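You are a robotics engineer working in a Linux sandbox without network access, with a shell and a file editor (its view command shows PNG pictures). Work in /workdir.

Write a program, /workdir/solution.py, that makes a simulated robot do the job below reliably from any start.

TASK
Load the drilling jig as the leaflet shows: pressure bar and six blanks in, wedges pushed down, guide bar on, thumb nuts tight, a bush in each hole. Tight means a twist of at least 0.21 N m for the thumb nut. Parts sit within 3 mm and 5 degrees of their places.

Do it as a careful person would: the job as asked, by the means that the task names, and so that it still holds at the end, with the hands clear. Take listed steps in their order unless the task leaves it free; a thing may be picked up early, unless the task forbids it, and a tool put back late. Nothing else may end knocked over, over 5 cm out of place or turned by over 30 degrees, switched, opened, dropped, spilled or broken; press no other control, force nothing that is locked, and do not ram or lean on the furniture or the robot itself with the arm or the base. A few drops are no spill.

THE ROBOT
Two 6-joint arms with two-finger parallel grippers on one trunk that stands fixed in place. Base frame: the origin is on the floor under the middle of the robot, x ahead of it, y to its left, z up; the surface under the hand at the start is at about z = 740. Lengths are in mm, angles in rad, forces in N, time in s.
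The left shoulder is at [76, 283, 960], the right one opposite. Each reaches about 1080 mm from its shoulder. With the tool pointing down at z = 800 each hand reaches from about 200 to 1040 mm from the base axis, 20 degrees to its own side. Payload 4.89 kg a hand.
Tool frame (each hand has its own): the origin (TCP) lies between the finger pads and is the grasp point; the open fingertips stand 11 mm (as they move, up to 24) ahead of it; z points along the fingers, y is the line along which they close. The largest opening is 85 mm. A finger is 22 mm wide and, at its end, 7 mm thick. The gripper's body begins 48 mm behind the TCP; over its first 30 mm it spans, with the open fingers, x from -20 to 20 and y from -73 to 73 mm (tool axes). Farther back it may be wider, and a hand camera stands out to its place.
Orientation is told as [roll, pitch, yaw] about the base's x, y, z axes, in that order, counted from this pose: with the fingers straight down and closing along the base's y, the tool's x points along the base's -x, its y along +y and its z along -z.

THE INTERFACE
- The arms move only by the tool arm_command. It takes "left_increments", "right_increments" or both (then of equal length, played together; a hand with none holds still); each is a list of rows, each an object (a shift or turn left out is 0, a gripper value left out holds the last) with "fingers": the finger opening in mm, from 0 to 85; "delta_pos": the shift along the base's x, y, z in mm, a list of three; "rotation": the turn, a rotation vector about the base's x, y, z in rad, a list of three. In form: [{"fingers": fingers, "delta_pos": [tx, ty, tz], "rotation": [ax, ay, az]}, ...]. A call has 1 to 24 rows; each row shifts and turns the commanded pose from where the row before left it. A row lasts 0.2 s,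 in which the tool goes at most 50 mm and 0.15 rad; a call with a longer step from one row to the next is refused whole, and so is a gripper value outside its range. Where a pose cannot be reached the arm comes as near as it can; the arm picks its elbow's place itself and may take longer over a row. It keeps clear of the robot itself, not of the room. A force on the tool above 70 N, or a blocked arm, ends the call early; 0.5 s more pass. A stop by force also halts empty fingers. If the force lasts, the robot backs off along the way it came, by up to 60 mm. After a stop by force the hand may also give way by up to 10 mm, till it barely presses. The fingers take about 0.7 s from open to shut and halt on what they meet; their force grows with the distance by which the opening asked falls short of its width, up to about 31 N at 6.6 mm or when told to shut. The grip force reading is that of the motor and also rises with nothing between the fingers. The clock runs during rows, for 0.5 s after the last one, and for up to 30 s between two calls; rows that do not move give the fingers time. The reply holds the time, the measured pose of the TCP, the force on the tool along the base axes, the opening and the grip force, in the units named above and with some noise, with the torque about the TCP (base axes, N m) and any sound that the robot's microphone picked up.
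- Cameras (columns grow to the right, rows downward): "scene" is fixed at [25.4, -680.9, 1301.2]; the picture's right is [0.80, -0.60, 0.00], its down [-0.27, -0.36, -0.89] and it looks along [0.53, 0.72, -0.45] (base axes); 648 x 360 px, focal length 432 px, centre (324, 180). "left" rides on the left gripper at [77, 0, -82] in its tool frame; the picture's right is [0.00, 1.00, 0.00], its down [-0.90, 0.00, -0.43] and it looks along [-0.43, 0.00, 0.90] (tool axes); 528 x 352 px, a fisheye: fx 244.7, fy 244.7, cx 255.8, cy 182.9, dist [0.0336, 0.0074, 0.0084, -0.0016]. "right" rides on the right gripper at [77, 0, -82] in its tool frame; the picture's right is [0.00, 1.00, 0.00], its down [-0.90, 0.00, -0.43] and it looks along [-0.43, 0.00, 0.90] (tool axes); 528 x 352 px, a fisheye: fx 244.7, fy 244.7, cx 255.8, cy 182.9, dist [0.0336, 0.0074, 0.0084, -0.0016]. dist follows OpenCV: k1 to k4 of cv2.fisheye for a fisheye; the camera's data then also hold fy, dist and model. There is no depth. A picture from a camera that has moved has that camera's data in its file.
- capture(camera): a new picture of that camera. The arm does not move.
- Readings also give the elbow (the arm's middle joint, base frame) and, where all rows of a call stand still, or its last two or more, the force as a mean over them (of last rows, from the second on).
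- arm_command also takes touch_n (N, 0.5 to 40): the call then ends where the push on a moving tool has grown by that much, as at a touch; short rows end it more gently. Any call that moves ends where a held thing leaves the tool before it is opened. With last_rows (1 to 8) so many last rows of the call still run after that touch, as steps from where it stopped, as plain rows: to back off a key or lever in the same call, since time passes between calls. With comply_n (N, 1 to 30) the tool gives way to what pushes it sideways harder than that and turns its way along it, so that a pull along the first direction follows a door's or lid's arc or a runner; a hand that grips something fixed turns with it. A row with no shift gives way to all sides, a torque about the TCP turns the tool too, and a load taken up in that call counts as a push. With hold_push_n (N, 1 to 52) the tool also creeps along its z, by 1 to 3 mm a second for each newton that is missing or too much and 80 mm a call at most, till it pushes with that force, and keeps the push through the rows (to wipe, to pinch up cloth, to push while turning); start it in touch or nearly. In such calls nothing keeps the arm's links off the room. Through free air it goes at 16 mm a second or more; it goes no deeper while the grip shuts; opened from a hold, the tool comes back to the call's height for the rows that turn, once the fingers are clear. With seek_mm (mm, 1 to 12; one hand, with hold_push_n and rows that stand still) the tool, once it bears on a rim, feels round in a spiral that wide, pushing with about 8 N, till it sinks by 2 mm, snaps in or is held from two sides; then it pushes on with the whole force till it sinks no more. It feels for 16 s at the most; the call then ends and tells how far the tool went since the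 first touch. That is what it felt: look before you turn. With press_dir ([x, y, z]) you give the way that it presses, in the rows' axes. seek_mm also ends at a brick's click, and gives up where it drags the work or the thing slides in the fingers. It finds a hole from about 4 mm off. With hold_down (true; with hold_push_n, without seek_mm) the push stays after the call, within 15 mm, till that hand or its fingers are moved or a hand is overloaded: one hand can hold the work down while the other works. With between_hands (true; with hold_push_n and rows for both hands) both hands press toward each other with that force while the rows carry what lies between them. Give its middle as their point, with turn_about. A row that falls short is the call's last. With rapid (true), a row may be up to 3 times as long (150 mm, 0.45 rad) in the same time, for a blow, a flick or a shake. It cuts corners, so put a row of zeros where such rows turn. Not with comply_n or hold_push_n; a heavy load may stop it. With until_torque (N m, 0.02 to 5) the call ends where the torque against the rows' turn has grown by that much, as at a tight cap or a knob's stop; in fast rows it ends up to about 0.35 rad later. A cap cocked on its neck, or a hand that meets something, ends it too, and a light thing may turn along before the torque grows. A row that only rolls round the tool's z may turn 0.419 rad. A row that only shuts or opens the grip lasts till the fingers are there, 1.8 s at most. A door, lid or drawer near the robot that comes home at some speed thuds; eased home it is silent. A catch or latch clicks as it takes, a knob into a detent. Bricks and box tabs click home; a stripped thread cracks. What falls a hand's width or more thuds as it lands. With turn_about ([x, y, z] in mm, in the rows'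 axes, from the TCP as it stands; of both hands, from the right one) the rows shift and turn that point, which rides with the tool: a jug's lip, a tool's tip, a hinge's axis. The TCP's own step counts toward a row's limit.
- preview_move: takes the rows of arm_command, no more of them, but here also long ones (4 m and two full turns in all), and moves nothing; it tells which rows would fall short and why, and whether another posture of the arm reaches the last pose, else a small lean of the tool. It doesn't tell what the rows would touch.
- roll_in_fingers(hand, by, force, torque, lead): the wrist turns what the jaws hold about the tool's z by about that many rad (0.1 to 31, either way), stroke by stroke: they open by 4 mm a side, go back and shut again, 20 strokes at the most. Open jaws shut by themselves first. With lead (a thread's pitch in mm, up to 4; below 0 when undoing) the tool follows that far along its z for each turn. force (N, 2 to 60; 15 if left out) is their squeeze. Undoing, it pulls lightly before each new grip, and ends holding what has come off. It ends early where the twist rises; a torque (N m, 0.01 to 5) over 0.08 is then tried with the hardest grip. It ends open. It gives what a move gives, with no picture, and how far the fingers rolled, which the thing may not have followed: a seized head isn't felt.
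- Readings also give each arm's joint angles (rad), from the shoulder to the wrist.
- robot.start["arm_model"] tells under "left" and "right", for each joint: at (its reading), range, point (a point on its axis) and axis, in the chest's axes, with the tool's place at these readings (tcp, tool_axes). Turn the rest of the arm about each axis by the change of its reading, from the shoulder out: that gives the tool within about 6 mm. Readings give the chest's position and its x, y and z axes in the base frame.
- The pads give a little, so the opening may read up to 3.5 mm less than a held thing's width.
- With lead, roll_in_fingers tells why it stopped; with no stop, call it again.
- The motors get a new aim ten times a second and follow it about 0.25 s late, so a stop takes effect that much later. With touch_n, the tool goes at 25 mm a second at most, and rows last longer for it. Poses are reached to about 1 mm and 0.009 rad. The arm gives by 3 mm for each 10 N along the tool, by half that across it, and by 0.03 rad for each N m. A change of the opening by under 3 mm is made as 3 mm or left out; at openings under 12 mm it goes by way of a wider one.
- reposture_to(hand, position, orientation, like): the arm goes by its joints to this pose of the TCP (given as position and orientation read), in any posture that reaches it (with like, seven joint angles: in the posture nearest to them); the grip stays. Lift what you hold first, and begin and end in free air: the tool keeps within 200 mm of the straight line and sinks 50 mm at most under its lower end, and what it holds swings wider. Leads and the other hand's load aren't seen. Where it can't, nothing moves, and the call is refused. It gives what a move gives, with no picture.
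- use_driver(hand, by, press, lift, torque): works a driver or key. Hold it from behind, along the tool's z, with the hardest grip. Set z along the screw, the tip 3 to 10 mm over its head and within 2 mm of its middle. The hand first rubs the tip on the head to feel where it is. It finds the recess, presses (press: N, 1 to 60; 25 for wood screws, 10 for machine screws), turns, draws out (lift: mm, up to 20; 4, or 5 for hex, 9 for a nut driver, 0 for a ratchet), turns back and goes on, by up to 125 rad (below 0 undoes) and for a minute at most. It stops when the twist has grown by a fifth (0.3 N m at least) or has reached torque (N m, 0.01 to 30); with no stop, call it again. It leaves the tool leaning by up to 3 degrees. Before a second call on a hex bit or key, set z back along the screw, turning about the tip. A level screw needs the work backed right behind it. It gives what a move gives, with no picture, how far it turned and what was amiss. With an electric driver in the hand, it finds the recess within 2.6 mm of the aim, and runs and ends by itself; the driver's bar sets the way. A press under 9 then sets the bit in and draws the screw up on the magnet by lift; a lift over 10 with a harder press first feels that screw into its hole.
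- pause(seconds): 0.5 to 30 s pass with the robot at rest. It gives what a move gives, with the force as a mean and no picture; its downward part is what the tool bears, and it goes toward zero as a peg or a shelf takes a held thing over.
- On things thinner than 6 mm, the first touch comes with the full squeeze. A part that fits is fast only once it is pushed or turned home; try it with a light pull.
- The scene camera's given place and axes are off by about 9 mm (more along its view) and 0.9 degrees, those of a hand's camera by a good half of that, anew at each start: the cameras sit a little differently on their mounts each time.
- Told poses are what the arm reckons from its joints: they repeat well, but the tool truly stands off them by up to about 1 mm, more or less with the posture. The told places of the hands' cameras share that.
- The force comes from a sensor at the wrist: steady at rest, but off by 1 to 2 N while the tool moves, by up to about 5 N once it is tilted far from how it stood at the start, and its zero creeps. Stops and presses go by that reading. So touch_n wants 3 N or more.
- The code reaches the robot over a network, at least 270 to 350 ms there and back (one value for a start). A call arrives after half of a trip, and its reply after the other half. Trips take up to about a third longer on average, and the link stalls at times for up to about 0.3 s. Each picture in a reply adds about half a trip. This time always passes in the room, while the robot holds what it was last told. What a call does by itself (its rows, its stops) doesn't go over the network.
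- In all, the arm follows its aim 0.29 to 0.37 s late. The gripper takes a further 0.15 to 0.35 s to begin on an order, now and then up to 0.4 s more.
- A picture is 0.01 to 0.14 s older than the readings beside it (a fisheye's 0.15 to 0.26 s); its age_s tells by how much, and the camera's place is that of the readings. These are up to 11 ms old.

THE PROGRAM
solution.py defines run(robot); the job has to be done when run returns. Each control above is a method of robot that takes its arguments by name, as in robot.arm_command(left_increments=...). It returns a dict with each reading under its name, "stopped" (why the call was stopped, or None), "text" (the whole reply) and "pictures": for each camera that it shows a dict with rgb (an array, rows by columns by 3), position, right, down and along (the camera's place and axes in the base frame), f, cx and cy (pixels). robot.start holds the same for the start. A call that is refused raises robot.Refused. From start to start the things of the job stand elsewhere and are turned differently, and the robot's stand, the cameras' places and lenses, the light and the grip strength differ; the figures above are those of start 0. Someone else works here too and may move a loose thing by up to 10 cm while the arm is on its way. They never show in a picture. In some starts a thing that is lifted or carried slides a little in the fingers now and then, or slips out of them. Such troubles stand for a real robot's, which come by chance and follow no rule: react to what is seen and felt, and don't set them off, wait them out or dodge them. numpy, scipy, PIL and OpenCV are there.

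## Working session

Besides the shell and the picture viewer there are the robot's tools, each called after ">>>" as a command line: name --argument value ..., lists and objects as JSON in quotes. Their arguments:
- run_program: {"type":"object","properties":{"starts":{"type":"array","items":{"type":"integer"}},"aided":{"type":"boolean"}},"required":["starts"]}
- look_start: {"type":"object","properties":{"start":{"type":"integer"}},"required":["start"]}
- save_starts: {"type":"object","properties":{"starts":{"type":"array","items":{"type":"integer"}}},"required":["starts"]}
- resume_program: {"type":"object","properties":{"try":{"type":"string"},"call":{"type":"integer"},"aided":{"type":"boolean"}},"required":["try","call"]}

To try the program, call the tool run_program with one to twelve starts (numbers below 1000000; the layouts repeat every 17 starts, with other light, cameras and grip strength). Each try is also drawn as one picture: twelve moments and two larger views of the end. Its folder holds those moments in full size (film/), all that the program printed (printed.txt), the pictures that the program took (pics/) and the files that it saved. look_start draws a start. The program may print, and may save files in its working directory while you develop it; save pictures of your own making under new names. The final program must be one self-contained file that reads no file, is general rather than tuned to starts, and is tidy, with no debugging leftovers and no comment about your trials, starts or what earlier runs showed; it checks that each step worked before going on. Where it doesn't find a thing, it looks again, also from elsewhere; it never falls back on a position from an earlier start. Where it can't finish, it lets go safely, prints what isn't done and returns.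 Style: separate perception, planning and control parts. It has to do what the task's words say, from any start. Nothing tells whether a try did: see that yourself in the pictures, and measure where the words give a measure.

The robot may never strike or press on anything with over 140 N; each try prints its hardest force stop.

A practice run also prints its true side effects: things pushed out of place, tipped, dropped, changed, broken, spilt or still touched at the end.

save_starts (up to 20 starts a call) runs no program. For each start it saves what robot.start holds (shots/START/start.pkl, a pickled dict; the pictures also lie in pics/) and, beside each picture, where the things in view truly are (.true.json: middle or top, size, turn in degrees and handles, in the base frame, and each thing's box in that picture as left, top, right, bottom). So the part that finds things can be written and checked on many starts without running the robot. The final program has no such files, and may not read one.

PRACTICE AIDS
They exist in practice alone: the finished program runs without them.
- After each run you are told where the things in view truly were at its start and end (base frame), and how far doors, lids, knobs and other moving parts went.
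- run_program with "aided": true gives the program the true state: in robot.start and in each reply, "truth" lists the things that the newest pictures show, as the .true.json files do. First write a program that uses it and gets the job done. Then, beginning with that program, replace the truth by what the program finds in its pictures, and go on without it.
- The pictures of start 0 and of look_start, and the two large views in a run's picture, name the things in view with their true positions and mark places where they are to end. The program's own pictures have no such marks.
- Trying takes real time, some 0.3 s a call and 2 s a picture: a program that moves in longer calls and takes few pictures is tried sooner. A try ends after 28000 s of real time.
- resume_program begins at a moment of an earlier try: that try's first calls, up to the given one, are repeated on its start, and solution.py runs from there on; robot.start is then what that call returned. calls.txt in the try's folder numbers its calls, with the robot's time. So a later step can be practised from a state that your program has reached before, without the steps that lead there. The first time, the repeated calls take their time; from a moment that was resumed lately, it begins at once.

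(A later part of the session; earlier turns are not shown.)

```bash
cd /workdir; wc -l src/*; cat src/6_control.py
```

```text
  196 src/1_geometry.py
  182 src/2_models.py
  262 src/3_views.py
  245 src/4_finding.py
  274 src/5_planning.py
  138 src/6_control.py
  420 src/7_job.py
 1717 total


# ======================================================================================
# Control
# ======================================================================================

GIVE = 0.33  # how far the arm gives for each newton along the tool


class Arm:
    """One arm with its hand and camera. `aim` is the pose that it was last told to take."""

    def __init__(self, robot, name):
        self.robot, self.name = robot, name
        self.read(robot.start)
        self.aim, self.checks = self.pose, np.ones(6)
        self.reach = Reach(np.add(robot.start["arm_model"][name]["point"][0], robot.start["chest position"]))
        self.camera = Camera(robot.start["pictures"][name], self.pose)
        self.home = pointing((480, 400 * self.reach.side, TABLE + 340))
        self.part, self.held, self.width = None, None, None

    def read(self, reply):
        axes = Rotation.from_euler("xyz", reply[f"{self.name}_orientation"]).as_matrix()
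        self.pose = frame(axes, reply[f"{self.name}_position"]) @ DOWN
        self.force, self.opening = np.array(reply[f"{self.name}_ft_force"]), reply[f"{self.name}_grip_width"]
        return reply

    def call(self, control, **arguments):
        try:
            return getattr(self.robot, control)(**arguments)
        except self.robot.Refused as refusal:
            raise Trouble(f"{control} was refused: {refusal}") from refusal

    def forget_aim(self, axes=slice(None)):
        """After a stop or a move of the robot's own making, the aim is about where the tool is."""
        self.checks[axes] = 0
        self.aim = nudge(self.aim, self._lag() * (self.checks == 0), shift(*self.aim[:3, 3]))

    def _lag(self):
        return np.r_[self.pose[:3, 3] - self.aim[:3, 3], rotation_vector(self.pose[:3, :3] @ self.aim[:3, :3].T)]

    def _check_aim(self):
        """At rest in free air the tool stands at its aim but for a small error, which is averaged out."""
        self.checks = np.minimum(self.checks + 1, 5)
        self.aim = nudge(self.aim, self._lag() / self.checks, shift(*self.aim[:3, 3]))

    def play(self, poses, opening=None, **options):
        """Takes the aim through the poses, a row for each. Tells why it stopped, if it did."""
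        for first in range(0, len(poses), 24):
            rows, aim = [], self.aim
            for pose in poses[first:first + 24]:
                rows.append({"delta_pos": (pose[:3, 3] - aim[:3, 3]).tolist(),
                             "rotation": rotation_vector(pose[:3, :3] @ aim[:3, :3].T).tolist()})
                aim = pose
            if opening is not None:
                rows[0]["fingers"] = float(opening)
            stopped = self.read(self.call("arm_command", **{f"{self.name}_increments": rows}, **options))["stopped"]
            self.aim = aim
            if stopped:
                return stopped
        return None

    def go(self, *corners, opening=None, step=STEP):
        """Moves through free air and comes to rest."""
        poses = []
        for start, end in zip((self.aim, *corners), corners):
            if not np.allclose(start, end, atol=1e-4):
                poses += self.reach.between(start, end, step) + [end]
        stopped = self.play(poses + [corners[-1]] * 2, opening)
        if stopped or np.linalg.norm(self._lag()[:3]) > 12:
            self.forget_aim()
            raise Trouble(f"the {self.name} arm did not arrive: {stopped}")
        self._check_aim()
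        self.check_hold()

    def rise(self, height, step=STEP):
        self.go(shift(z=height) @ self.aim, step=step)

    def feel(self, goal, touch=5, step=5):
        """Goes straight to the goal, or till it touches. Tells whether it touched."""
        way = np.abs(unit(goal[:3, 3] - self.aim[:3, 3]))
        stopped = self.play(self.reach.between(self.aim, goal, step), touch_n=touch)
        if stopped:
            self.forget_aim(np.flatnonzero(way > 0.2))
        self.check_hold()
        return bool(stopped)

    def press(self, force):
        """Presses down on what the tool touches. Tells whether that came to bear the force."""
        for _ in range(6):
            goal = shift(z=-GIVE * (force + 1 - self.force[2])) @ self.aim
            self.play(self.reach.between(self.aim, goal, 2) + [goal] * 3)
            if self.force[2] > force - 2:
                return True
        return False

    def seek(self, width):
        """Feels round on a rim for its hole. Tells whether what the hand holds sank into that."""
        stopped = self.play([self.aim] * 3, hold_push_n=8, seek_mm=width)
        self.forget_aim()
        self.check_hold()
        return "sank" in (stopped or "")

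    def rub(self, poses):
        """Goes through the poses at whatever height makes it push down lightly."""
        self.play([self.aim] * 2 + poses + [poses[-1]] * 3, hold_push_n=4)
        self.forget_aim([2])
        self.check_hold()

    def set_fingers(self, opening):
        self.play([self.aim], opening)

    def take(self, part, held, width):
        """Shuts the fingers on a part that lies at `held` in the tool's frame."""
        self.set_fingers(0)
        self.part, self.held, self.width = part, held, width
        self.check_hold()

    def check_hold(self):
        if self.part and not -4 < self.opening - self.width < 3:
            raise Trouble(f"the {self.name} hand does not hold the {self.part.kind.name} as it should")

    def let_go(self, opening):
        part, self.part = self.part, None
        part.pose = self.pose @ self.held
        self.set_fingers(opening)
        return part

    def screw(self, torque, lead):
        """Turns on what lies between the fingers. Tells whether the twist rose to the torque."""
        reply = self.read(self.call("roll_in_fingers", hand=self.name, by=31, force=15, lead=lead, torque=torque))
        self.forget_aim()
        if self.opening < self.width - 4:
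            raise Trouble(f"the {self.name} hand has nothing to turn")
        return "twist" in (reply["stopped"] or "")

    def look(self):
        return View(self.call("capture", camera=self.name)["pictures"][self.name], self.camera, self.opening)
```

```bash
cd /workdir; cat src/7_job.py
```

```text
# ======================================================================================
# The job
# ======================================================================================

ATTEMPTS, MOVES = 5, 6      # the tries at a step, and the moves of a part within one
LIFT = 35.0                 # a part is lifted this far gently
TIGHT, THREAD = 0.37, 1.25  # the twist asked for on a thumb nut (N m), and its thread's pitch
WEDGING = (24, 34, 44)      # the pushes on a wedge, till it is down

SURVEY = {"right": ((500, -400), (700, -400), (680, -150), (500, -150)),
          "left": ((500, 350), (680, 350), (680, 120), (500, 120))}
# Attitudes of the hand for looking at something: yaw, and lean about the base's x and y.
ALL_ROUND = ((1.57, 0, 0), (0, 0.4, 0), (0, 0, -0.45), (0, 0, 0), (0, -0.4, 0), (-1.57, 0, 0))
SIDES = ((1.57, 0, -0.3), (0, 0, -0.4), (-1.57, 0, -0.3))
CLOSER = ((1.57, 0, 0), (0, 0, 0), (-1.57, 0, 0))
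# Where a part is tried, along and across the jig, till it goes in.
DODGES = ((0, 0), (1.2, 0), (-1.2, 0), (0, -1.3), (0, 1.3), (1.8, 1.5), (-1.8, -1.5), (-1.8, 1.5), (1.8, -1.5))


class Job:
    def __init__(self, robot):
        self.left, self.right = Arm(robot, "left"), Arm(robot, "right")
        self.arms = (self.right, self.left)
        self.world = World()

    # ---- getting about ----

    def travel(self, arm, goal, opening=None):
        """Takes a hand, with what it holds, over everything to the goal; the other one makes room."""
        for other in self.arms:
            if other is not arm and np.linalg.norm(other.aim[:3, 3] - other.home[:3, 3]) > 20:
                self._travel(other, other.home)
        self._travel(arm, goal, opening)

    def _travel(self, arm, goal, opening=None):
        load = carry(arm.held, arm.part.shape.cloud) if arm.part else None
        up, *rest = route(arm.reach, arm.aim, goal, max(arm.opening, opening or 0), self.world.bodies(), load)
        if opening is not None and up[2, 3] > arm.aim[2, 3] + 1:
            arm.go(up)
        arm.go(up, *rest, opening=opening)

    # ---- looking ----

    def look_from(self, arm, poses):
        views = []
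        for pose in poses:
            self.travel(arm, pose, 85)
            views.append(arm.look())
        return views

    def survey(self, arm, yaw=0.0):
        return self.look_from(arm, [pointing((x, y, TABLE + 320), yaw) for x, y in SURVEY[arm.name]])

    def look_at(self, arm, target, distance, attitudes):
        for distance in (distance, distance + 50, distance + 100):
            poses = looks_at(arm.reach, arm.camera.mount, target, distance, attitudes, self.world.bodies())
            if len(poses) > len(attitudes) / 2:
                break
        return self.look_from(arm, poses)

    def find_fixture(self, kind, views, count, least):
        """Finds a fixture in the views, or else in new ones from other sides."""
        doubt = (4, 4, 0, 0, 0, 0.03) if all(view.camera.calibrated for view in views) else (8, 8, 7, 0, 0, 0.03)
        for yaw in (None, 1.2, -1.2):
            if yaw:
                views = [view for arm in self.arms for view in self.survey(arm, yaw)]
            body = find_fixture(kind, views, doubt, count, self.world.bodies())
            if body.score > least:
                return body
        raise Trouble(f"the {kind.name} is not to be found")

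    def take_stock(self):
        """Finds everything on the bench, and the true places of the hands' cameras."""
        world = self.world = World()
        self._travel(self.left, self.left.home)
        right, left = (self.survey(arm) for arm in self.arms)
        world.jig = self.find_fixture(JIG, right, 4, 0.33)
        world.leaflet = self.find_fixture(LEAFLET, right, 4, 0.4)
        views = right + left
        for arm, own in ((self.left, left), (self.right, right)):
            close = self.look_at(arm, carry(world.jig.pose, (0, -10, 60)), 280, ALL_ROUND)
            world.jig = calibrate(arm.camera, own, close, world.jig)
            if world.jig.score < 0.35:
                raise Trouble(f"the {arm.name} camera does not make out the jig")
            views += close
        world.leaflet = fit_body(world.leaflet, views, (8, 8, 0, 0, 0, 0.02), [world.jig])
        world.leaflet.pose[2, 3] = TABLE
        world.rack = self.find_fixture(RACK, views, 2, 0.35)
        world.loose = find_racked(world.rack, views, [world.jig])
        world.board = self.find_fixture(BOARD, views, 2, 0.45)
        world.find_parts(views)

    def search_near(self, arm, kind, place, span=140):
        views = self.look_at(arm, np.r_[place[:2], TABLE + 10], 200 + span * 0.7, CLOSER)
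        self.world.find_again(kind, views, [(value - span, value + span) for value in place[:2]], checked=True)

    def search_everywhere(self, kind):
        for yaw in (0.0, 1.4, -1.4):
            self.world.find_again(kind, [view for arm in self.arms for view in self.survey(arm, yaw)], BENCH)
            if not self.world.missing(kind):
                return
        if not self.world.lying(kind):
            raise Trouble(f"no {kind.name} is to be found")

    def sits(self, arm, seat):
        """Looks whether a part is at its seat, from where the hand is and then from other sides."""
        view = arm.look()
        self.world.refit_jig(view)
        return (self.world.shows_seated(seat, [view])
                or self.world.shows_seated(seat, self.look_at(arm, self.world.seated[seat].middle, 200, SIDES)))

    # ---- handling a part ----

    def arms_for(self, part):
        return self.arms[::-1] if self.world.racked(part) or part.middle[1] > 170 else self.arms

    def plan(self, parts, ways):
        """The first of the parts that one of the ways can move, with the arm, the move and its maker."""
        for part in sorted(parts, key=lambda part: -part.score):
            for (planner, make), arm in itertools.product(ways, self.arms_for(part)):
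                move = planner(arm.reach, arm.camera.mount, part, self.world.bodies(part))
                if move:
                    return part, arm, move, make
        return None

    def move_one(self, parts, *ways):
        """Moves one of the parts in one of the ways, or else into the open. Tells whether there was room to.

        If it is gone, or if it is not yet sure how one of them lies, it looks for that instead.
        """
        for part in parts:
            if not (part.upright or part.checked):
                self.search_near(self.arms_for(part)[0], part.kind, part.middle, 30)
                return True
        planned = self.plan(parts, (*ways, (plan_setting_down, self.put_aside), (plan_drag, self.drag)))
        if not planned:
            return False
        part, arm, move, make = planned
        if self.pick(arm, part, move):
            make(arm, move)
        else:
            self.world.loose.remove(part)
            self.search_near(arm, part.kind, part.middle)
        return True

    def clear_round_jig(self):
        """Brings into the open what the loaded jig would leave no room to grip."""
        reaches = [arm.reach for arm in self.arms]
        for kind in (GUIDE, NUT, BUSH):
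            if self.world.missing(kind):
                self.search_everywhere(kind)
            for _ in range(2 * MOVES):
                if not self.move_one([part for part in self.world.lying(kind)
                                      if hemmed_in(reaches, self.right.camera.mount, part, self.world)]):
                    break

    def pick(self, arm, part, move):
        """Looks at a part from close by and grips it. Tells whether it was still there."""
        grip, opening, planned = move.grip, move.pick.opening, part.pose
        self.travel(arm, hover_over(arm.reach, move.pick.pose @ grip.tool, opening, self.world.bodies()), opening)
        if not self.world.refit_part(part, arm.look()):
            return False
        tool = part.pose @ inverse(planned) @ move.pick.pose @ grip.tool
        if hand_room(arm.reach, tool, opening, self.world.bodies(part)) < 0.5:
            raise Trouble(f"the {part.kind.name} lies nearer to something than it seemed")
        arm.go(shift(z=arm.aim[2, 3] - tool[2, 3] - 8) @ tool)
        if arm.feel(tool, touch=4) and arm.pose[2, 3] > tool[2, 3] + 3:
            raise Trouble(f"the fingers met something over the {part.kind.name}")
        x, _, z = (inverse(arm.pose) @ tool)[:3, 3]
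        self.world.loose.remove(part)
        arm.take(part, shift(x, 0, z) @ inverse(grip.tool), grip.width)
        return True

    def sight_load(self, arm):
        """Sees how the part lies between the pads. Gives the view."""
        view = arm.look()
        held, support = fit_held(arm.part.kind, arm.held, view, self.world.bodies())
        if support > SEEN:
            arm.held = held
        arm.part.pose = view.tool @ arm.held
        return view

    def set_down(self, arm, goal, opening):
        """Stands or lays what the hand holds on the bench."""
        self.travel(arm, shift(z=45) @ goal @ inverse(arm.held))
        self.sight_load(arm)
        tool = goal @ inverse(arm.held)
        arm.go(shift(z=10) @ tool, step=12)
        arm.feel(shift(z=-4) @ tool, touch=3, step=1.2)
        self.leave(arm, goal, opening)

    def leave(self, arm, pose, opening):
        part = arm.let_go(opening)
        part.pose, part.score, part.checked = pose, 1.0, True
        self.world.loose.append(part)
        arm.rise(50, step=10)

    def put_aside(self, arm, move):
        arm.rise(LIFT, step=9)
        self.set_down(arm, move.place.pose, move.place.opening)

    def drag(self, arm, move):
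        arm.feel(shift(*(move.place.pose - move.pick.pose)[:3, 3] + (0, 0, 1)) @ arm.aim, touch=15)
        self.leave(arm, shift(z=-1) @ arm.pose @ arm.held, move.place.opening)

    # ---- putting a part in ----

    def height_over(self, arm, seat):
        """How far the held part's middle is over where it would be in its seat."""
        middle = seat.kind.shape.middle
        return carry(arm.pose @ arm.held, middle)[2] - carry(seat.pose(self.world.jig), middle)[2]

    def feel_for_stop(self, arm, tool):
        """Dips one end of the pressure bar and slides it up to its stop. Gives the tool's true place."""
        jig, dip = self.world.jig.pose, STOP_TOP - FLOOR - 7
        corner = BAR_SEAT.pose(self.world.jig) @ shift(x=BAR.shape.size[0] / 2)

        def dipped(x, z):
            return nudge(tool, (x, 0, z, 0, 0.07, 0), corner)

        arm.go(dipped(-4, BAR_SEAT.mouth + 4))
        arm.feel(dipped(-4, dip), step=3)
        if arm.pose[2, 3] > dipped(-4, dip)[2, 3] + 3 or not arm.feel(dipped(7, dip), touch=3.5, step=0.5):
            return tool
        found = (arm.pose - dipped(0, dip))[:3, 3] @ jig[:3, 0]
        tool = nudge(tool, (found - 0.6, 0, 0, 0, 0, 0), jig)
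        arm.play(arm.reach.between(arm.aim, shift(z=dip - 3) @ tool, 1))
        return tool

    def sink(self, arm, seat):
        """Feels straight down to the seat from where the part is. Tells whether it is in."""
        arm.feel(shift(z=-3 - self.height_over(arm, seat)) @ arm.pose, touch=seat.touch, step=2)
        return self.height_over(arm, seat) < seat.slack

    def rub_onto_studs(self, arm, seat):
        """Rubs the guide bar about on the studs' tips, in ever wider loops, till it has sunk over both."""
        along, across = self.world.jig.pose[:3, :2].T
        for sway in (2.5, 3.5, 4.5, 5.5, 6.5, 6.5):
            arm.rub([shift(*min(sway, 4.5) * np.cos(angle) * along + sway * np.sin(angle) * across) @ arm.aim
                     for angle in np.linspace(0, 2 * np.pi, 17)] + [arm.aim])
            if self.height_over(arm, seat) < 7:
                break
        return self.sink(arm, seat)

    def twist_home(self, arm, seat, tool):
        """Twists a bush that sticks in its hole to and fro, as far as the hand has room."""
        def turned(pose, angle):
            return nudge(pose, (0, 0, 0, 0, 0, angle), shift(*(tool @ arm.held)[:3, 3]))

        def is_clear(angle):
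            pose = turned(shift(z=1) @ tool, angle)
            return arm.reach.can(pose) and hand_room(arm.reach, pose, arm.width + 5, self.world.bodies()) > 1

        now = 0.0
        for most in (0.5, -0.5, 1.0, -1.0):
            angle = max(itertools.takewhile(is_clear, np.linspace(0, most, 6)[1:]), key=abs, default=0.0)
            arm.rub([turned(arm.aim, part) for part in np.linspace(0, angle - now, 17)])
            now = angle
            if self.height_over(arm, seat) < SHANK - 7 and self.sink(arm, seat):
                return True
        return False

    def lower(self, arm, seat, tool):
        """Feels the held part's way down to where the tool would have it seated. Tells whether it is in."""
        if seat is BAR_SEAT:
            tool = self.feel_for_stop(arm, tool)
        else:
            arm.go(shift(z=seat.mouth + 5) @ tool, step=12)
        if seat is GUIDE_SEAT:
            return self.rub_onto_studs(arm, seat)
        arm.feel(shift(z=-3) @ tool, touch=seat.touch, step=2)
        if seat.kind is NUT and not arm.seek(5):
            return False
        if seat.kind is BUSH and seat.slack < self.height_over(arm, seat) < SHANK - 1:
            return self.twist_home(arm, seat, tool)
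        return self.height_over(arm, seat) < seat.slack

    def insert(self, arm, seat, likeness):
        """Brings the held part over its seat, sights both, and tries it there and round about."""
        def tool_at(dodge=(0, 0)):
            return seat.pose(self.world.jig) @ shift(*dodge) @ likeness @ inverse(arm.held)

        self.travel(arm, shift(z=seat.entry) @ tool_at())
        for dodge in DODGES:
            self.world.refit_jig(self.sight_load(arm), arm.part)
            if self.lower(arm, seat, tool_at(dodge)):
                return
            arm.rise(seat.entry - self.height_over(arm, seat), step=8)
        raise Trouble(f"the {seat.kind.name} does not go in")

    def tighten(self, arm):
        """Runs the nut between the fingers down its stud till it is tight, which leaves the hand open."""
        if not any(arm.screw(TIGHT, THREAD) for _ in range(6)):
            raise Trouble("a thumb nut does not get tight")
        arm.part = None

    def put_in(self, seat, arm, move):
        world, part, opening = self.world, arm.part, move.place.opening
        arm.rise(LIFT, step=9)
        self.insert(arm, seat, inverse(seat.pose(world.jig)) @ move.place.pose)
        if hand_room(arm.reach, shift(z=2) @ arm.pose, opening, world.bodies()) < 1:
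            opening = arm.width + 4.5
        if seat.kind is NUT:
            self.tighten(arm)
        else:
            arm.let_go(opening)
        part.pose = shift(z=max(self.height_over(arm, seat), 0) * (seat.kind is WEDGE)) @ seat.pose(world.jig)
        world.seated[seat] = part
        arm.rise(50, step=12)
        if seat.kind is not WEDGE and not self.sits(arm, seat):
            del world.seated[seat]
            raise Trouble(f"the {seat.kind.name} does not sit where it should")

    def fill(self, seat):
        """Gets a part into a seat, if need be by way of an open place."""
        for _ in range(MOVES):
            if not self.world.lying(seat.kind):
                self.search_everywhere(seat.kind)
            to_seat = partial(plan_move, goals=[seat.pose(self.world.jig)], most_lean=seat.kind in (BLANK, WEDGE))
            if not self.move_one(self.world.lying(seat.kind), (to_seat, partial(self.put_in, seat))):
                raise Trouble(f"there is no room to grip the {seat.kind.name}")
            if seat in self.world.seated:
                return
        raise Trouble(f"the {seat.kind.name} is not to be brought to the jig")

    def recover(self):
        """Gets the hands empty and clear after a step that did not work."""
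        for arm in self.arms:
            if arm.part and abs(arm.opening - arm.width) > 4:
                part = arm.let_go(min(max(arm.opening, arm.width) + 8, 85))
                arm.rise(40, step=12)
                self.search_near(arm, part.kind, part.middle)
            elif arm.part:
                x, y, _ = free_spot(arm.reach, arm.part.kind, arm.pose[:3, 3], self.world.bodies())
                pose = arm.pose @ arm.held
                self.set_down(arm, arm.part.kind.resting(frame(pose[:3, :3]), x, y), arm.width + 10)

    # ---- pushing things home ----

    def poke_over(self, point, quarters, height, *touched):
        """Brings shut fingertips over a point. Gives the arm, and the pose that has them at the point."""
        for arm in self.arms[::-1]:
            tool = plan_poke(arm.reach, self.world.jig, point, quarters, self.world.bodies(*touched))
            if arm.reach.can(shift(z=CROSSING - point[2]) @ tool):
                self.travel(arm, shift(z=height) @ tool, 0)
                return arm, tool
        raise Trouble("the jig is out of reach")

    def close_up_bar(self):
        """Pushes the pressure bar up to the blanks, which opens the notches for the wedges."""
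        jig = self.world.jig
        arm, tool = self.poke_over(carry(jig.pose, (0, -50, FLOOR + 20)), (1,), 45)
        if arm.feel(tool) or not arm.feel(nudge(tool, (0, 20, 0, 0, 0, 0), jig.pose), touch=10, step=1):
            raise Trouble("the pressure bar is not felt where it should be")
        arm.go(tool, shift(z=45) @ tool, step=12)
        self.world.seated[BAR_SEAT].pose = jig.pose @ shift(0, -20.5, FLOOR)

    def push_wedge(self, seat):
        """Pushes a wedge down to its place with the shut fingertips."""
        wedge, place = self.world.seated[seat], seat.pose(self.world.jig)
        arm, tool = self.poke_over(carry(place, (0, 0, WEDGE.shape.size[2])), range(4), seat.slack + 10, wedge)
        down = (arm.feel(shift(z=-8) @ tool, step=2)
                and any(arm.press(force) and arm.pose[2, 3] < tool[2, 3] + 1.5 for force in WEDGING))
        wedge.pose = shift(z=arm.pose[2, 3] - tool[2, 3]) @ place
        arm.rise(50, step=12)
        if not down:
            raise Trouble("a wedge does not go down")

    # ---- the whole ----

    def inspect(self):
        """Looks the loaded jig over; a bush that has come out is put in again."""
        arm, world = self.right, self.world
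        views = self.look_at(arm, carry(world.jig.pose, (0, -20, 100)), 260, SIDES)
        for seat in SEATS:
            if seat not in world.seated:
                self.fill(seat)
            elif not (world.shows_seated(seat, views) or self.sits(arm, seat)):
                if seat.kind is BUSH:
                    del world.seated[seat]
                raise Trouble(f"the {seat.kind.name} is not seen at its place")

    def steps(self):
        def filling(seats):
            return [(f"{seat.kind.name} in place", partial(self.fill, seat)) for seat in seats]

        # Each wedge is pushed twice, since the other one's push may ease it.
        return [("things found", self.take_stock), ("room made", self.clear_round_jig),
                *filling([BAR_SEAT, *BLANK_SEATS]),
                ("pressure bar against the blanks", self.close_up_bar), *filling(WEDGE_SEATS),
                *[("wedge pushed down", partial(self.push_wedge, seat)) for seat in WEDGE_SEATS * 2],
                *filling([GUIDE_SEAT, *NUT_SEATS, *BUSH_SEATS]), ("last look", self.inspect)]

    def attempt(self, step):
        """Tries a step a few times, each time with empty hands. Tells whether it worked."""
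        for _ in range(ATTEMPTS):
            try:
                self.recover()
                step()
                return True
            except Trouble as trouble:
                print(f"trouble: {trouble}")
        return False

    def withdraw(self):
        for arm in self.arms:
            self._travel(arm, arm.home)


def run(robot):
    job = Job(robot)
    steps = job.steps()
    while steps and job.attempt(steps[0][1]):
        del steps[0]
    if not job.attempt(job.withdraw):
        steps.append(("hands clear", None))
    if steps:
        print("not done: " + ", ".join(name for name, _ in steps))
```

```bash
cd /workdir; cat src/5_planning.py
```

```text
# ======================================================================================
# Planning
# ======================================================================================

DOWN = np.diag([-1.0, 1.0, -1.0, 1.0])  # the tool, pointing down and closing along the base's y
AMPLE = 25.0                            # room beyond this is not measured
STEP, SWING = 40.0, 0.14                # the longest shift and turn of a row
CROSSING = TABLE + STUD_TOP + 38        # a load at this height passes over everything


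def pointing(position, yaw=0.0, lean=(0.0, 0.0)):
    """A pose of the tool: pointing down, yawed, and then leant about the base's x and y."""
    return shift(*position) @ turn(*lean) @ turn(z=yaw) @ DOWN


def slant(tool):
    return angle_between(tool[:3, 2], (0, 0, -1))


class Reach:
    """What one arm can reach, and where its wrist then lies."""

    def __init__(self, base):
        self.base, self.side = base, np.sign(base[1])

    def wrist(self, tool):
        """The wrist's frame: x along its link toward the elbow, y square to the arm's plane."""
        centre = carry(tool, (0, 0, -242))
        x, y = (centre - self.base)[:2]
        bearing = np.arctan2(y, x) + self.side * np.arcsin(min(134 / np.hypot(x, y), 1))
        across = np.array([-np.sin(bearing), np.cos(bearing), 0])
        link = unit(np.cross(across, tool[:3, 2]))
        return frame(np.c_[link, across, np.cross(link, across)], centre)

    def roll(self, tool):
        """The angle of the last joint."""
        x, y, _ = self.wrist(tool)[:3, 0] @ tool[:3, :3]
        return np.arctan2(y, x)

    def can(self, tool, slack=0.0):
        """Whether the arm reaches a pose with something to spare; `slack` gives some of that up."""
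        stretch = np.linalg.norm(carry(self.wrist(tool), (100, 134 * self.side, 0)) - self.base)
        return 135 - 3 * slack < stretch < 805 + slack and abs(self.roll(tool)) < 2.7 + slack / 30

    def coordinates(self, tool):
        """Place, yaw and lean of a pose, with the yaw counted the way that the wrist turns."""
        lean = unit(np.cross((0, 0, -1), tool[:3, 2])) * slant(tool)
        level, across = turn(*-lean) @ tool @ DOWN, self.wrist(tool)[:3, 1]
        bearing = np.arctan2(-across[0], across[1])
        return np.r_[tool[:3, 3], bearing + wrap(np.arctan2(level[1, 0], level[0, 0]) - bearing), lean[:2]]

    def between(self, start, end, step=STEP):
        """Poses, a row apart, from after `start` up to `end`."""
        a, b = self.coordinates(start), self.coordinates(end)
        rows = max(np.linalg.norm(b[:3] - a[:3]) / step, (abs(b[3] - a[3]) + np.linalg.norm(b[4:] - a[4:])) / SWING)
        return [pointing(c[:3], c[3], c[4:]) for c in np.linspace(a, b, int(rows) + 2)[1:]]


def room(points, bodies):
    """How much room some points have to the bodies."""
    least, low, high = AMPLE, points.min(0), points.max(0)
    for body in bodies:
        if np.linalg.norm(body.middle - np.clip(body.middle, low, high)) > body.shape.radius + least:
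            continue
        local = carry(inverse(body.pose), points)
        local = local[(np.abs(local - body.shape.middle) < body.shape.size / 2 + least).all(1)]
        if len(local):
            least = min(least, body.shape.distance(local).min())
    return least


def hand_room(reach, tool, opening, bodies, every=1):
    """The room of the hand (or of every so many of its points); less where its shape is known less well."""
    tips = carry(tool, fingers(round(opening)).cloud[::every])
    rest = np.vstack([carry(tool, PALM.cloud[::every]), carry(reach.wrist(tool), WRIST.cloud[::every])])
    return min(room(tips, bodies), room(rest, bodies) - 5, rest[:, 2].min() - TABLE - 10)


def lowest(tool, opening):
    return carry(tool, fingers(round(opening)).corners)[:, 2].min()


def is_free(reach, tool, opening, bodies, load=None):
    """Whether the hand, and the points of a load in the tool's frame, are well clear of everything."""
    if lowest(tool, opening) < TABLE + 45 or hand_room(reach, tool, opening, bodies) < 12:
        return False
    points = None if load is None else carry(tool, load)
    return points is None or (points[:, 2].min() > TABLE + 40 and room(points, bodies) > 15)


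def route(reach, start, goal, opening, bodies, load=None):
    """The corners of a way that goes straight up, across as low as is clear, and straight down."""
    for height in np.arange(min(start[2, 3], goal[2, 3]), TABLE + 550, 12):
        up, over = (shift(z=max(height - pose[2, 3], 0)) @ pose for pose in (start, goal))
        way = [up, over, *reach.between(up, over, 25)]
        if all(reach.can(pose, slack=8) and is_free(reach, pose, opening, bodies, load) for pose in way):
            return [up, over, goal]
    raise Trouble("there is no clear way")


def looks_at(reach, mount, target, distance, attitudes, bodies):
    """Free poses, one for each yaw and lean that allows it, whose camera has the target in sight."""
    poses = []
    for yaw, *lean in attitudes:
        tool = pointing((0, 0, 0), yaw, lean)
        tool[:3, 3] = target - carry(tool, mount[:3, 3] + distance * np.array([-0.26, 0, 0.966]))
        if reach.can(tool) and is_free(reach, tool, 85, bodies):
            poses.append(tool)
    return poses


def in_sight(point, eye, bodies):
    return not any(body.shape.hides(*(carry(inverse(body.pose), p) for p in (point[None], eye)))[0] for body in bodies)


# A hold closes along `axis` of the part on a width; the fingertips pass the `anchor` by one of the
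# `depths`; the tool comes from the part's top and is leant round the axis by one of the `leans` (degrees).
Hold = namedtuple("Hold", "axis width anchor depths leans cost")
Grip = namedtuple("Grip", "tool width lean cost")

X, Y, Z = np.eye(3)
SLANTS = (0, *(side * lean for lean in (8, 15, 21, 26, 31, 38, 45, 52) for side in (1, -1)))
SIDEWAYS, ROUND = (90, -90, 77, -77), (135, -135, 180, 128, -128, 142, -142)
HOLDS = {
    BAR: [Hold(Y, 18, (x, 0, 40), (6, 2), (0,), abs(x + 12) / 40) for x in (-12, 0, 40, -40, 70, -70)]
         + [Hold(Z, 50, (x, 0, 25), (6,), (0, 180), 2) for x in (0, 40, -40)],
    BLANK: [Hold(Y, 23, (x, 0, 108), (6, 1, -2), SLANTS, abs(x) / 4) for x in (0, 3, -3)]
           + [Hold(X, 15, (0, y, 108), (5, 1), SLANTS, 0.8 + abs(y) / 4) for y in (0, 3, -3)]
           + [Hold(axis, width, (0, 0, z), (5,), (90, -90), 1) for axis, width in ((X, 15), (Y, 23)) for z in (60, 95)],
    WEDGE: [Hold(X, 25, (0, y, 69), (5, 1, -2), SLANTS, abs(y) / 4) for y in (0, 3, -3)]
           + [Hold(Y, 14.8, (0, 0, 69), (5, 1), SLANTS, 1.5), Hold(X, 25, (0, 0, 55), (4,), (87, -87), 1),
              Hold(Y, 13.5, (0, 0, 55), (5,), (90, -90), 1.5)],
    GUIDE: [Hold(Y, 30, (x, 0, 8), (5.5, 2), (0,), abs(x) / 25) for x in (0, 17, -17, 34, -34, 55, -55)],
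    NUT: [Hold(Y, 29.7, (0, 0, 10), (5, 1, -2), SLANTS + SIDEWAYS + ROUND, 0)]
         + [Hold(carry(turn(z=yaw), Y), 31.5, (0, 0, 10), (1, -2), SLANTS, 2) for yaw in (0.26, -0.26)],
    BUSH: [Hold(X, 18, (0, 0, 20.5), (3.4, 1.5), SLANTS + SIDEWAYS + ROUND, 0),
           Hold(X, 18, (0, 0, 17), (0, -1.5), SLANTS[1:], 0.1), Hold(Z, 26, (0, 0, 13), (3,), (0, 180), 2)],
}


@lru_cache(maxsize=None)
def grips(kind):
    """All the ways to grip a kind, the better ones first; `tool` is in the part's frame."""
    found = []
    for hold in HOLDS[kind]:
        for depth, lean in itertools.product(hold.depths, np.radians(hold.leans)):
            along = carry(turn(*hold.axis * lean), -Y if hold.axis is Z else -Z)
            axes = np.c_[np.cross(hold.axis, along), hold.axis, along]
            found.append(Grip(frame(axes, hold.anchor + along * (depth - fingertip(hold.width))), hold.width,
                              abs(lean), hold.cost + 0.15 * (hold.depths[0] - depth) + 0.5 * (lean != 0) + 0.3 * min(abs(lean), 1)))
    return sorted(found, key=lambda grip: grip.cost)


@lru_cache(maxsize=None)
def likenesses(kind):
    """The turns of a part in its own frame that change nothing."""
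    spins = [turn(z=angle) for angle in np.arange(0, 2 * np.pi - 1e-6, kind.period or np.pi / 18)]
    if kind in (BAR, BLANK, GUIDE):
        spins += [nudge(spin, (0, 0, 0, np.pi, 0, 0), shift(*kind.shape.middle)) for spin in spins]
    return spins


# A stance is a pose of the part (one of its likenesses) for the grip, and an opening that has room there.
Stance = namedtuple("Stance", "pose opening cost")
Move = namedtuple("Move", "grip pick place")


def best_stance(reach, mount, kind, pose, grip, bodies, gaps, least_room, yaw=None):
    """The best way to have the hand, opened by one of the gaps, round a part at this pose."""
    best, lift = Stance(None, None, np.inf), shift(z=CROSSING - carry(pose, kind.shape.corners)[:, 2].min())
    for likeness in likenesses(kind):
        tool = pose @ likeness @ grip.tool
        if (tool[2, 2] > -0.6 or abs(tool[2, 1]) > 0.24 or lowest(tool, grip.width) < TABLE + 1
                or not (reach.can(tool) and reach.can(lift @ tool))
                or hand_room(reach, tool, grip.width + gaps[-1], bodies, every=17) < least_room):
            continue
        cost = 0.5 * slant(tool) ** 2 + 0.05 * abs(reach.roll(tool))
        if yaw is not None:
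            cost += 0.05 * abs(reach.coordinates(tool)[3] - yaw)
        if not in_sight(carry(tool, (0, 0, fingertip(grip.width) - 4)), carry(shift(z=50) @ tool, mount[:3, 3]), bodies):
            cost += 1.0
        for gap in gaps:
            if cost + 0.1 * (gaps[0] - gap) < best.cost:
                beside = hand_room(reach, shift(z=4) @ tool, grip.width + gap, bodies)
                total = cost + 0.1 * (gaps[0] - gap) + 3 / (1 + max(beside - least_room, 0)) ** 1.2
                if total < best.cost and hand_room(reach, tool, grip.width + gap, bodies) >= least_room:
                    best = Stance(pose @ likeness, grip.width + gap, total)
    return best


def plan_move(reach, mount, part, bodies, goals, most_lean=np.pi):
    """The best move of a part to one of the goals, or None."""
    best, least = None, np.inf
    for grip in grips(part.kind):
        if grip.cost >= least:
            break
        if grip.lean > most_lean:
            continue
        pick = best_stance(reach, mount, part.kind, part.pose, grip, bodies, (14, 10, 7), 1.5)
        if grip.cost + pick.cost < least:
            yaw = reach.coordinates(pick.pose @ grip.tool)[3]
            for goal in goals:
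                place = best_stance(reach, mount, part.kind, goal, grip, bodies, (10, 7, 4.5), 0.2, yaw)
                if grip.cost + pick.cost + place.cost < least:
                    best, least = Move(grip, pick, place), grip.cost + pick.cost + place.cost
    return best


def hemmed_in(reaches, mount, part, world):
    """Whether no hand will get at a part from above, once the parts that come before it are in the jig."""
    before = list(itertools.takewhile(lambda seat: seat.kind is not part.kind, SEATS))
    bodies = [body for body in world.bodies(part) if all(seat.kind is not body.kind for seat in before)]
    bodies += [Body(seat.kind, seat.pose(world.jig)) for seat in before]
    return all(best_stance(reach, mount, part.kind, part.pose, grip, bodies, (10,), 3).pose is None
               for grip in grips(part.kind) if grip.lean == 0 for reach in reaches)


def free_spot(reach, kind, near, bodies):
    """An open place on the front of the bench, on this arm's side."""
    spots = level_grid(((400, 640), (-480, 0) if reach.side < 0 else (-100, 320)), 20, TABLE + 5).reshape(-1, 3)
    space = np.min([body.distance(spots) for body in bodies], axis=0)
    return spots[np.argmax(np.minimum(space, kind.shape.radius + 130) - 0.05 * np.linalg.norm(spots - near, axis=1))]


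def plan_setting_down(reach, mount, part, bodies):
    """A move to an open place, which stands the part up as far as one move can; or None."""
    x, y, _ = free_spot(reach, part.kind, part.middle, bodies)
    for rest in sorted(part.kind.rests, key=lambda rest: -rest[2, 2]):
        goals = [part.kind.resting(rest, x, y, yaw) for yaw in np.arange(8) * np.pi / 4]
        goals = [goal for goal in goals if room(carry(goal, part.shape.cloud), bodies) > 8]
        move = plan_move(reach, mount, part, bodies, goals[:1] if part.kind.period == 0 and rest is UPRIGHT else goals)
        if move:
            return move
    return None


def plan_drag(reach, mount, part, bodies):
    """A move that slides a bar by one of its ends to where its middle can be gripped; or None."""
    middle = next((grip for grip in grips(part.kind) if abs((part.pose @ grip.tool)[2, 2]) > 0.9), None)
    if part.kind not in (BAR, GUIDE) or not middle:
        return None
    ends = [middle._replace(tool=shift(x=side * offset) @ middle.tool)
            for offset in np.arange(60, part.shape.size[0] / 2, 15) for side in (1, -1)]
    picks = [(best_stance(reach, mount, part.kind, part.pose, grip, bodies, (14, 10, 7), 1.5), grip) for grip in ends]
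    pick, grip = min(picks, key=lambda pair: pair[0].cost)
    if pick.pose is None:
        return None
    tool, points = pick.pose @ grip.tool, carry(part.pose, part.shape.cloud)
    least = min(room(points, bodies), 5) - 1
    for length, angle in itertools.product((30, 50, 70, 100, 130), np.arange(24) * np.pi / 12):
        way = [shift(step * np.cos(angle), step * np.sin(angle)) for step in np.arange(length, 0, -10)]
        goal = way[0] @ pick.pose
        if (best_stance(reach, mount, part.kind, goal, middle, bodies, (14,), 6).pose is not None
                and all(reach.can(step @ tool) and room(carry(step, points), bodies) > least
                        and hand_room(reach, step @ tool, pick.opening, bodies) > 1 for step in way)):
            return Move(grip, pick, pick._replace(pose=goal))
    return None


def hover_over(reach, tool, opening, bodies):
    """The lowest pose over a grip at which the hand may arrive without feeling its way."""
    for height in range(45, 250, 10):
        if hand_room(reach, shift(z=height) @ tool, opening, bodies) >= 8:
            break
    return shift(z=height) @ tool


def plan_poke(reach, jig, point, quarters, bodies):
    """The roomiest pose, square to the jig, that has the shut fingertips at a point."""
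    tools = [frame((jig.pose @ turn(z=quarter * np.pi / 2) @ DOWN)[:3, :3], point + (0, 0, fingertip(0)))
             for quarter in quarters]
    return max(tools, key=lambda tool: 100 * reach.can(tool) + hand_room(reach, tool, 0, bodies) - abs(reach.roll(tool)))
```

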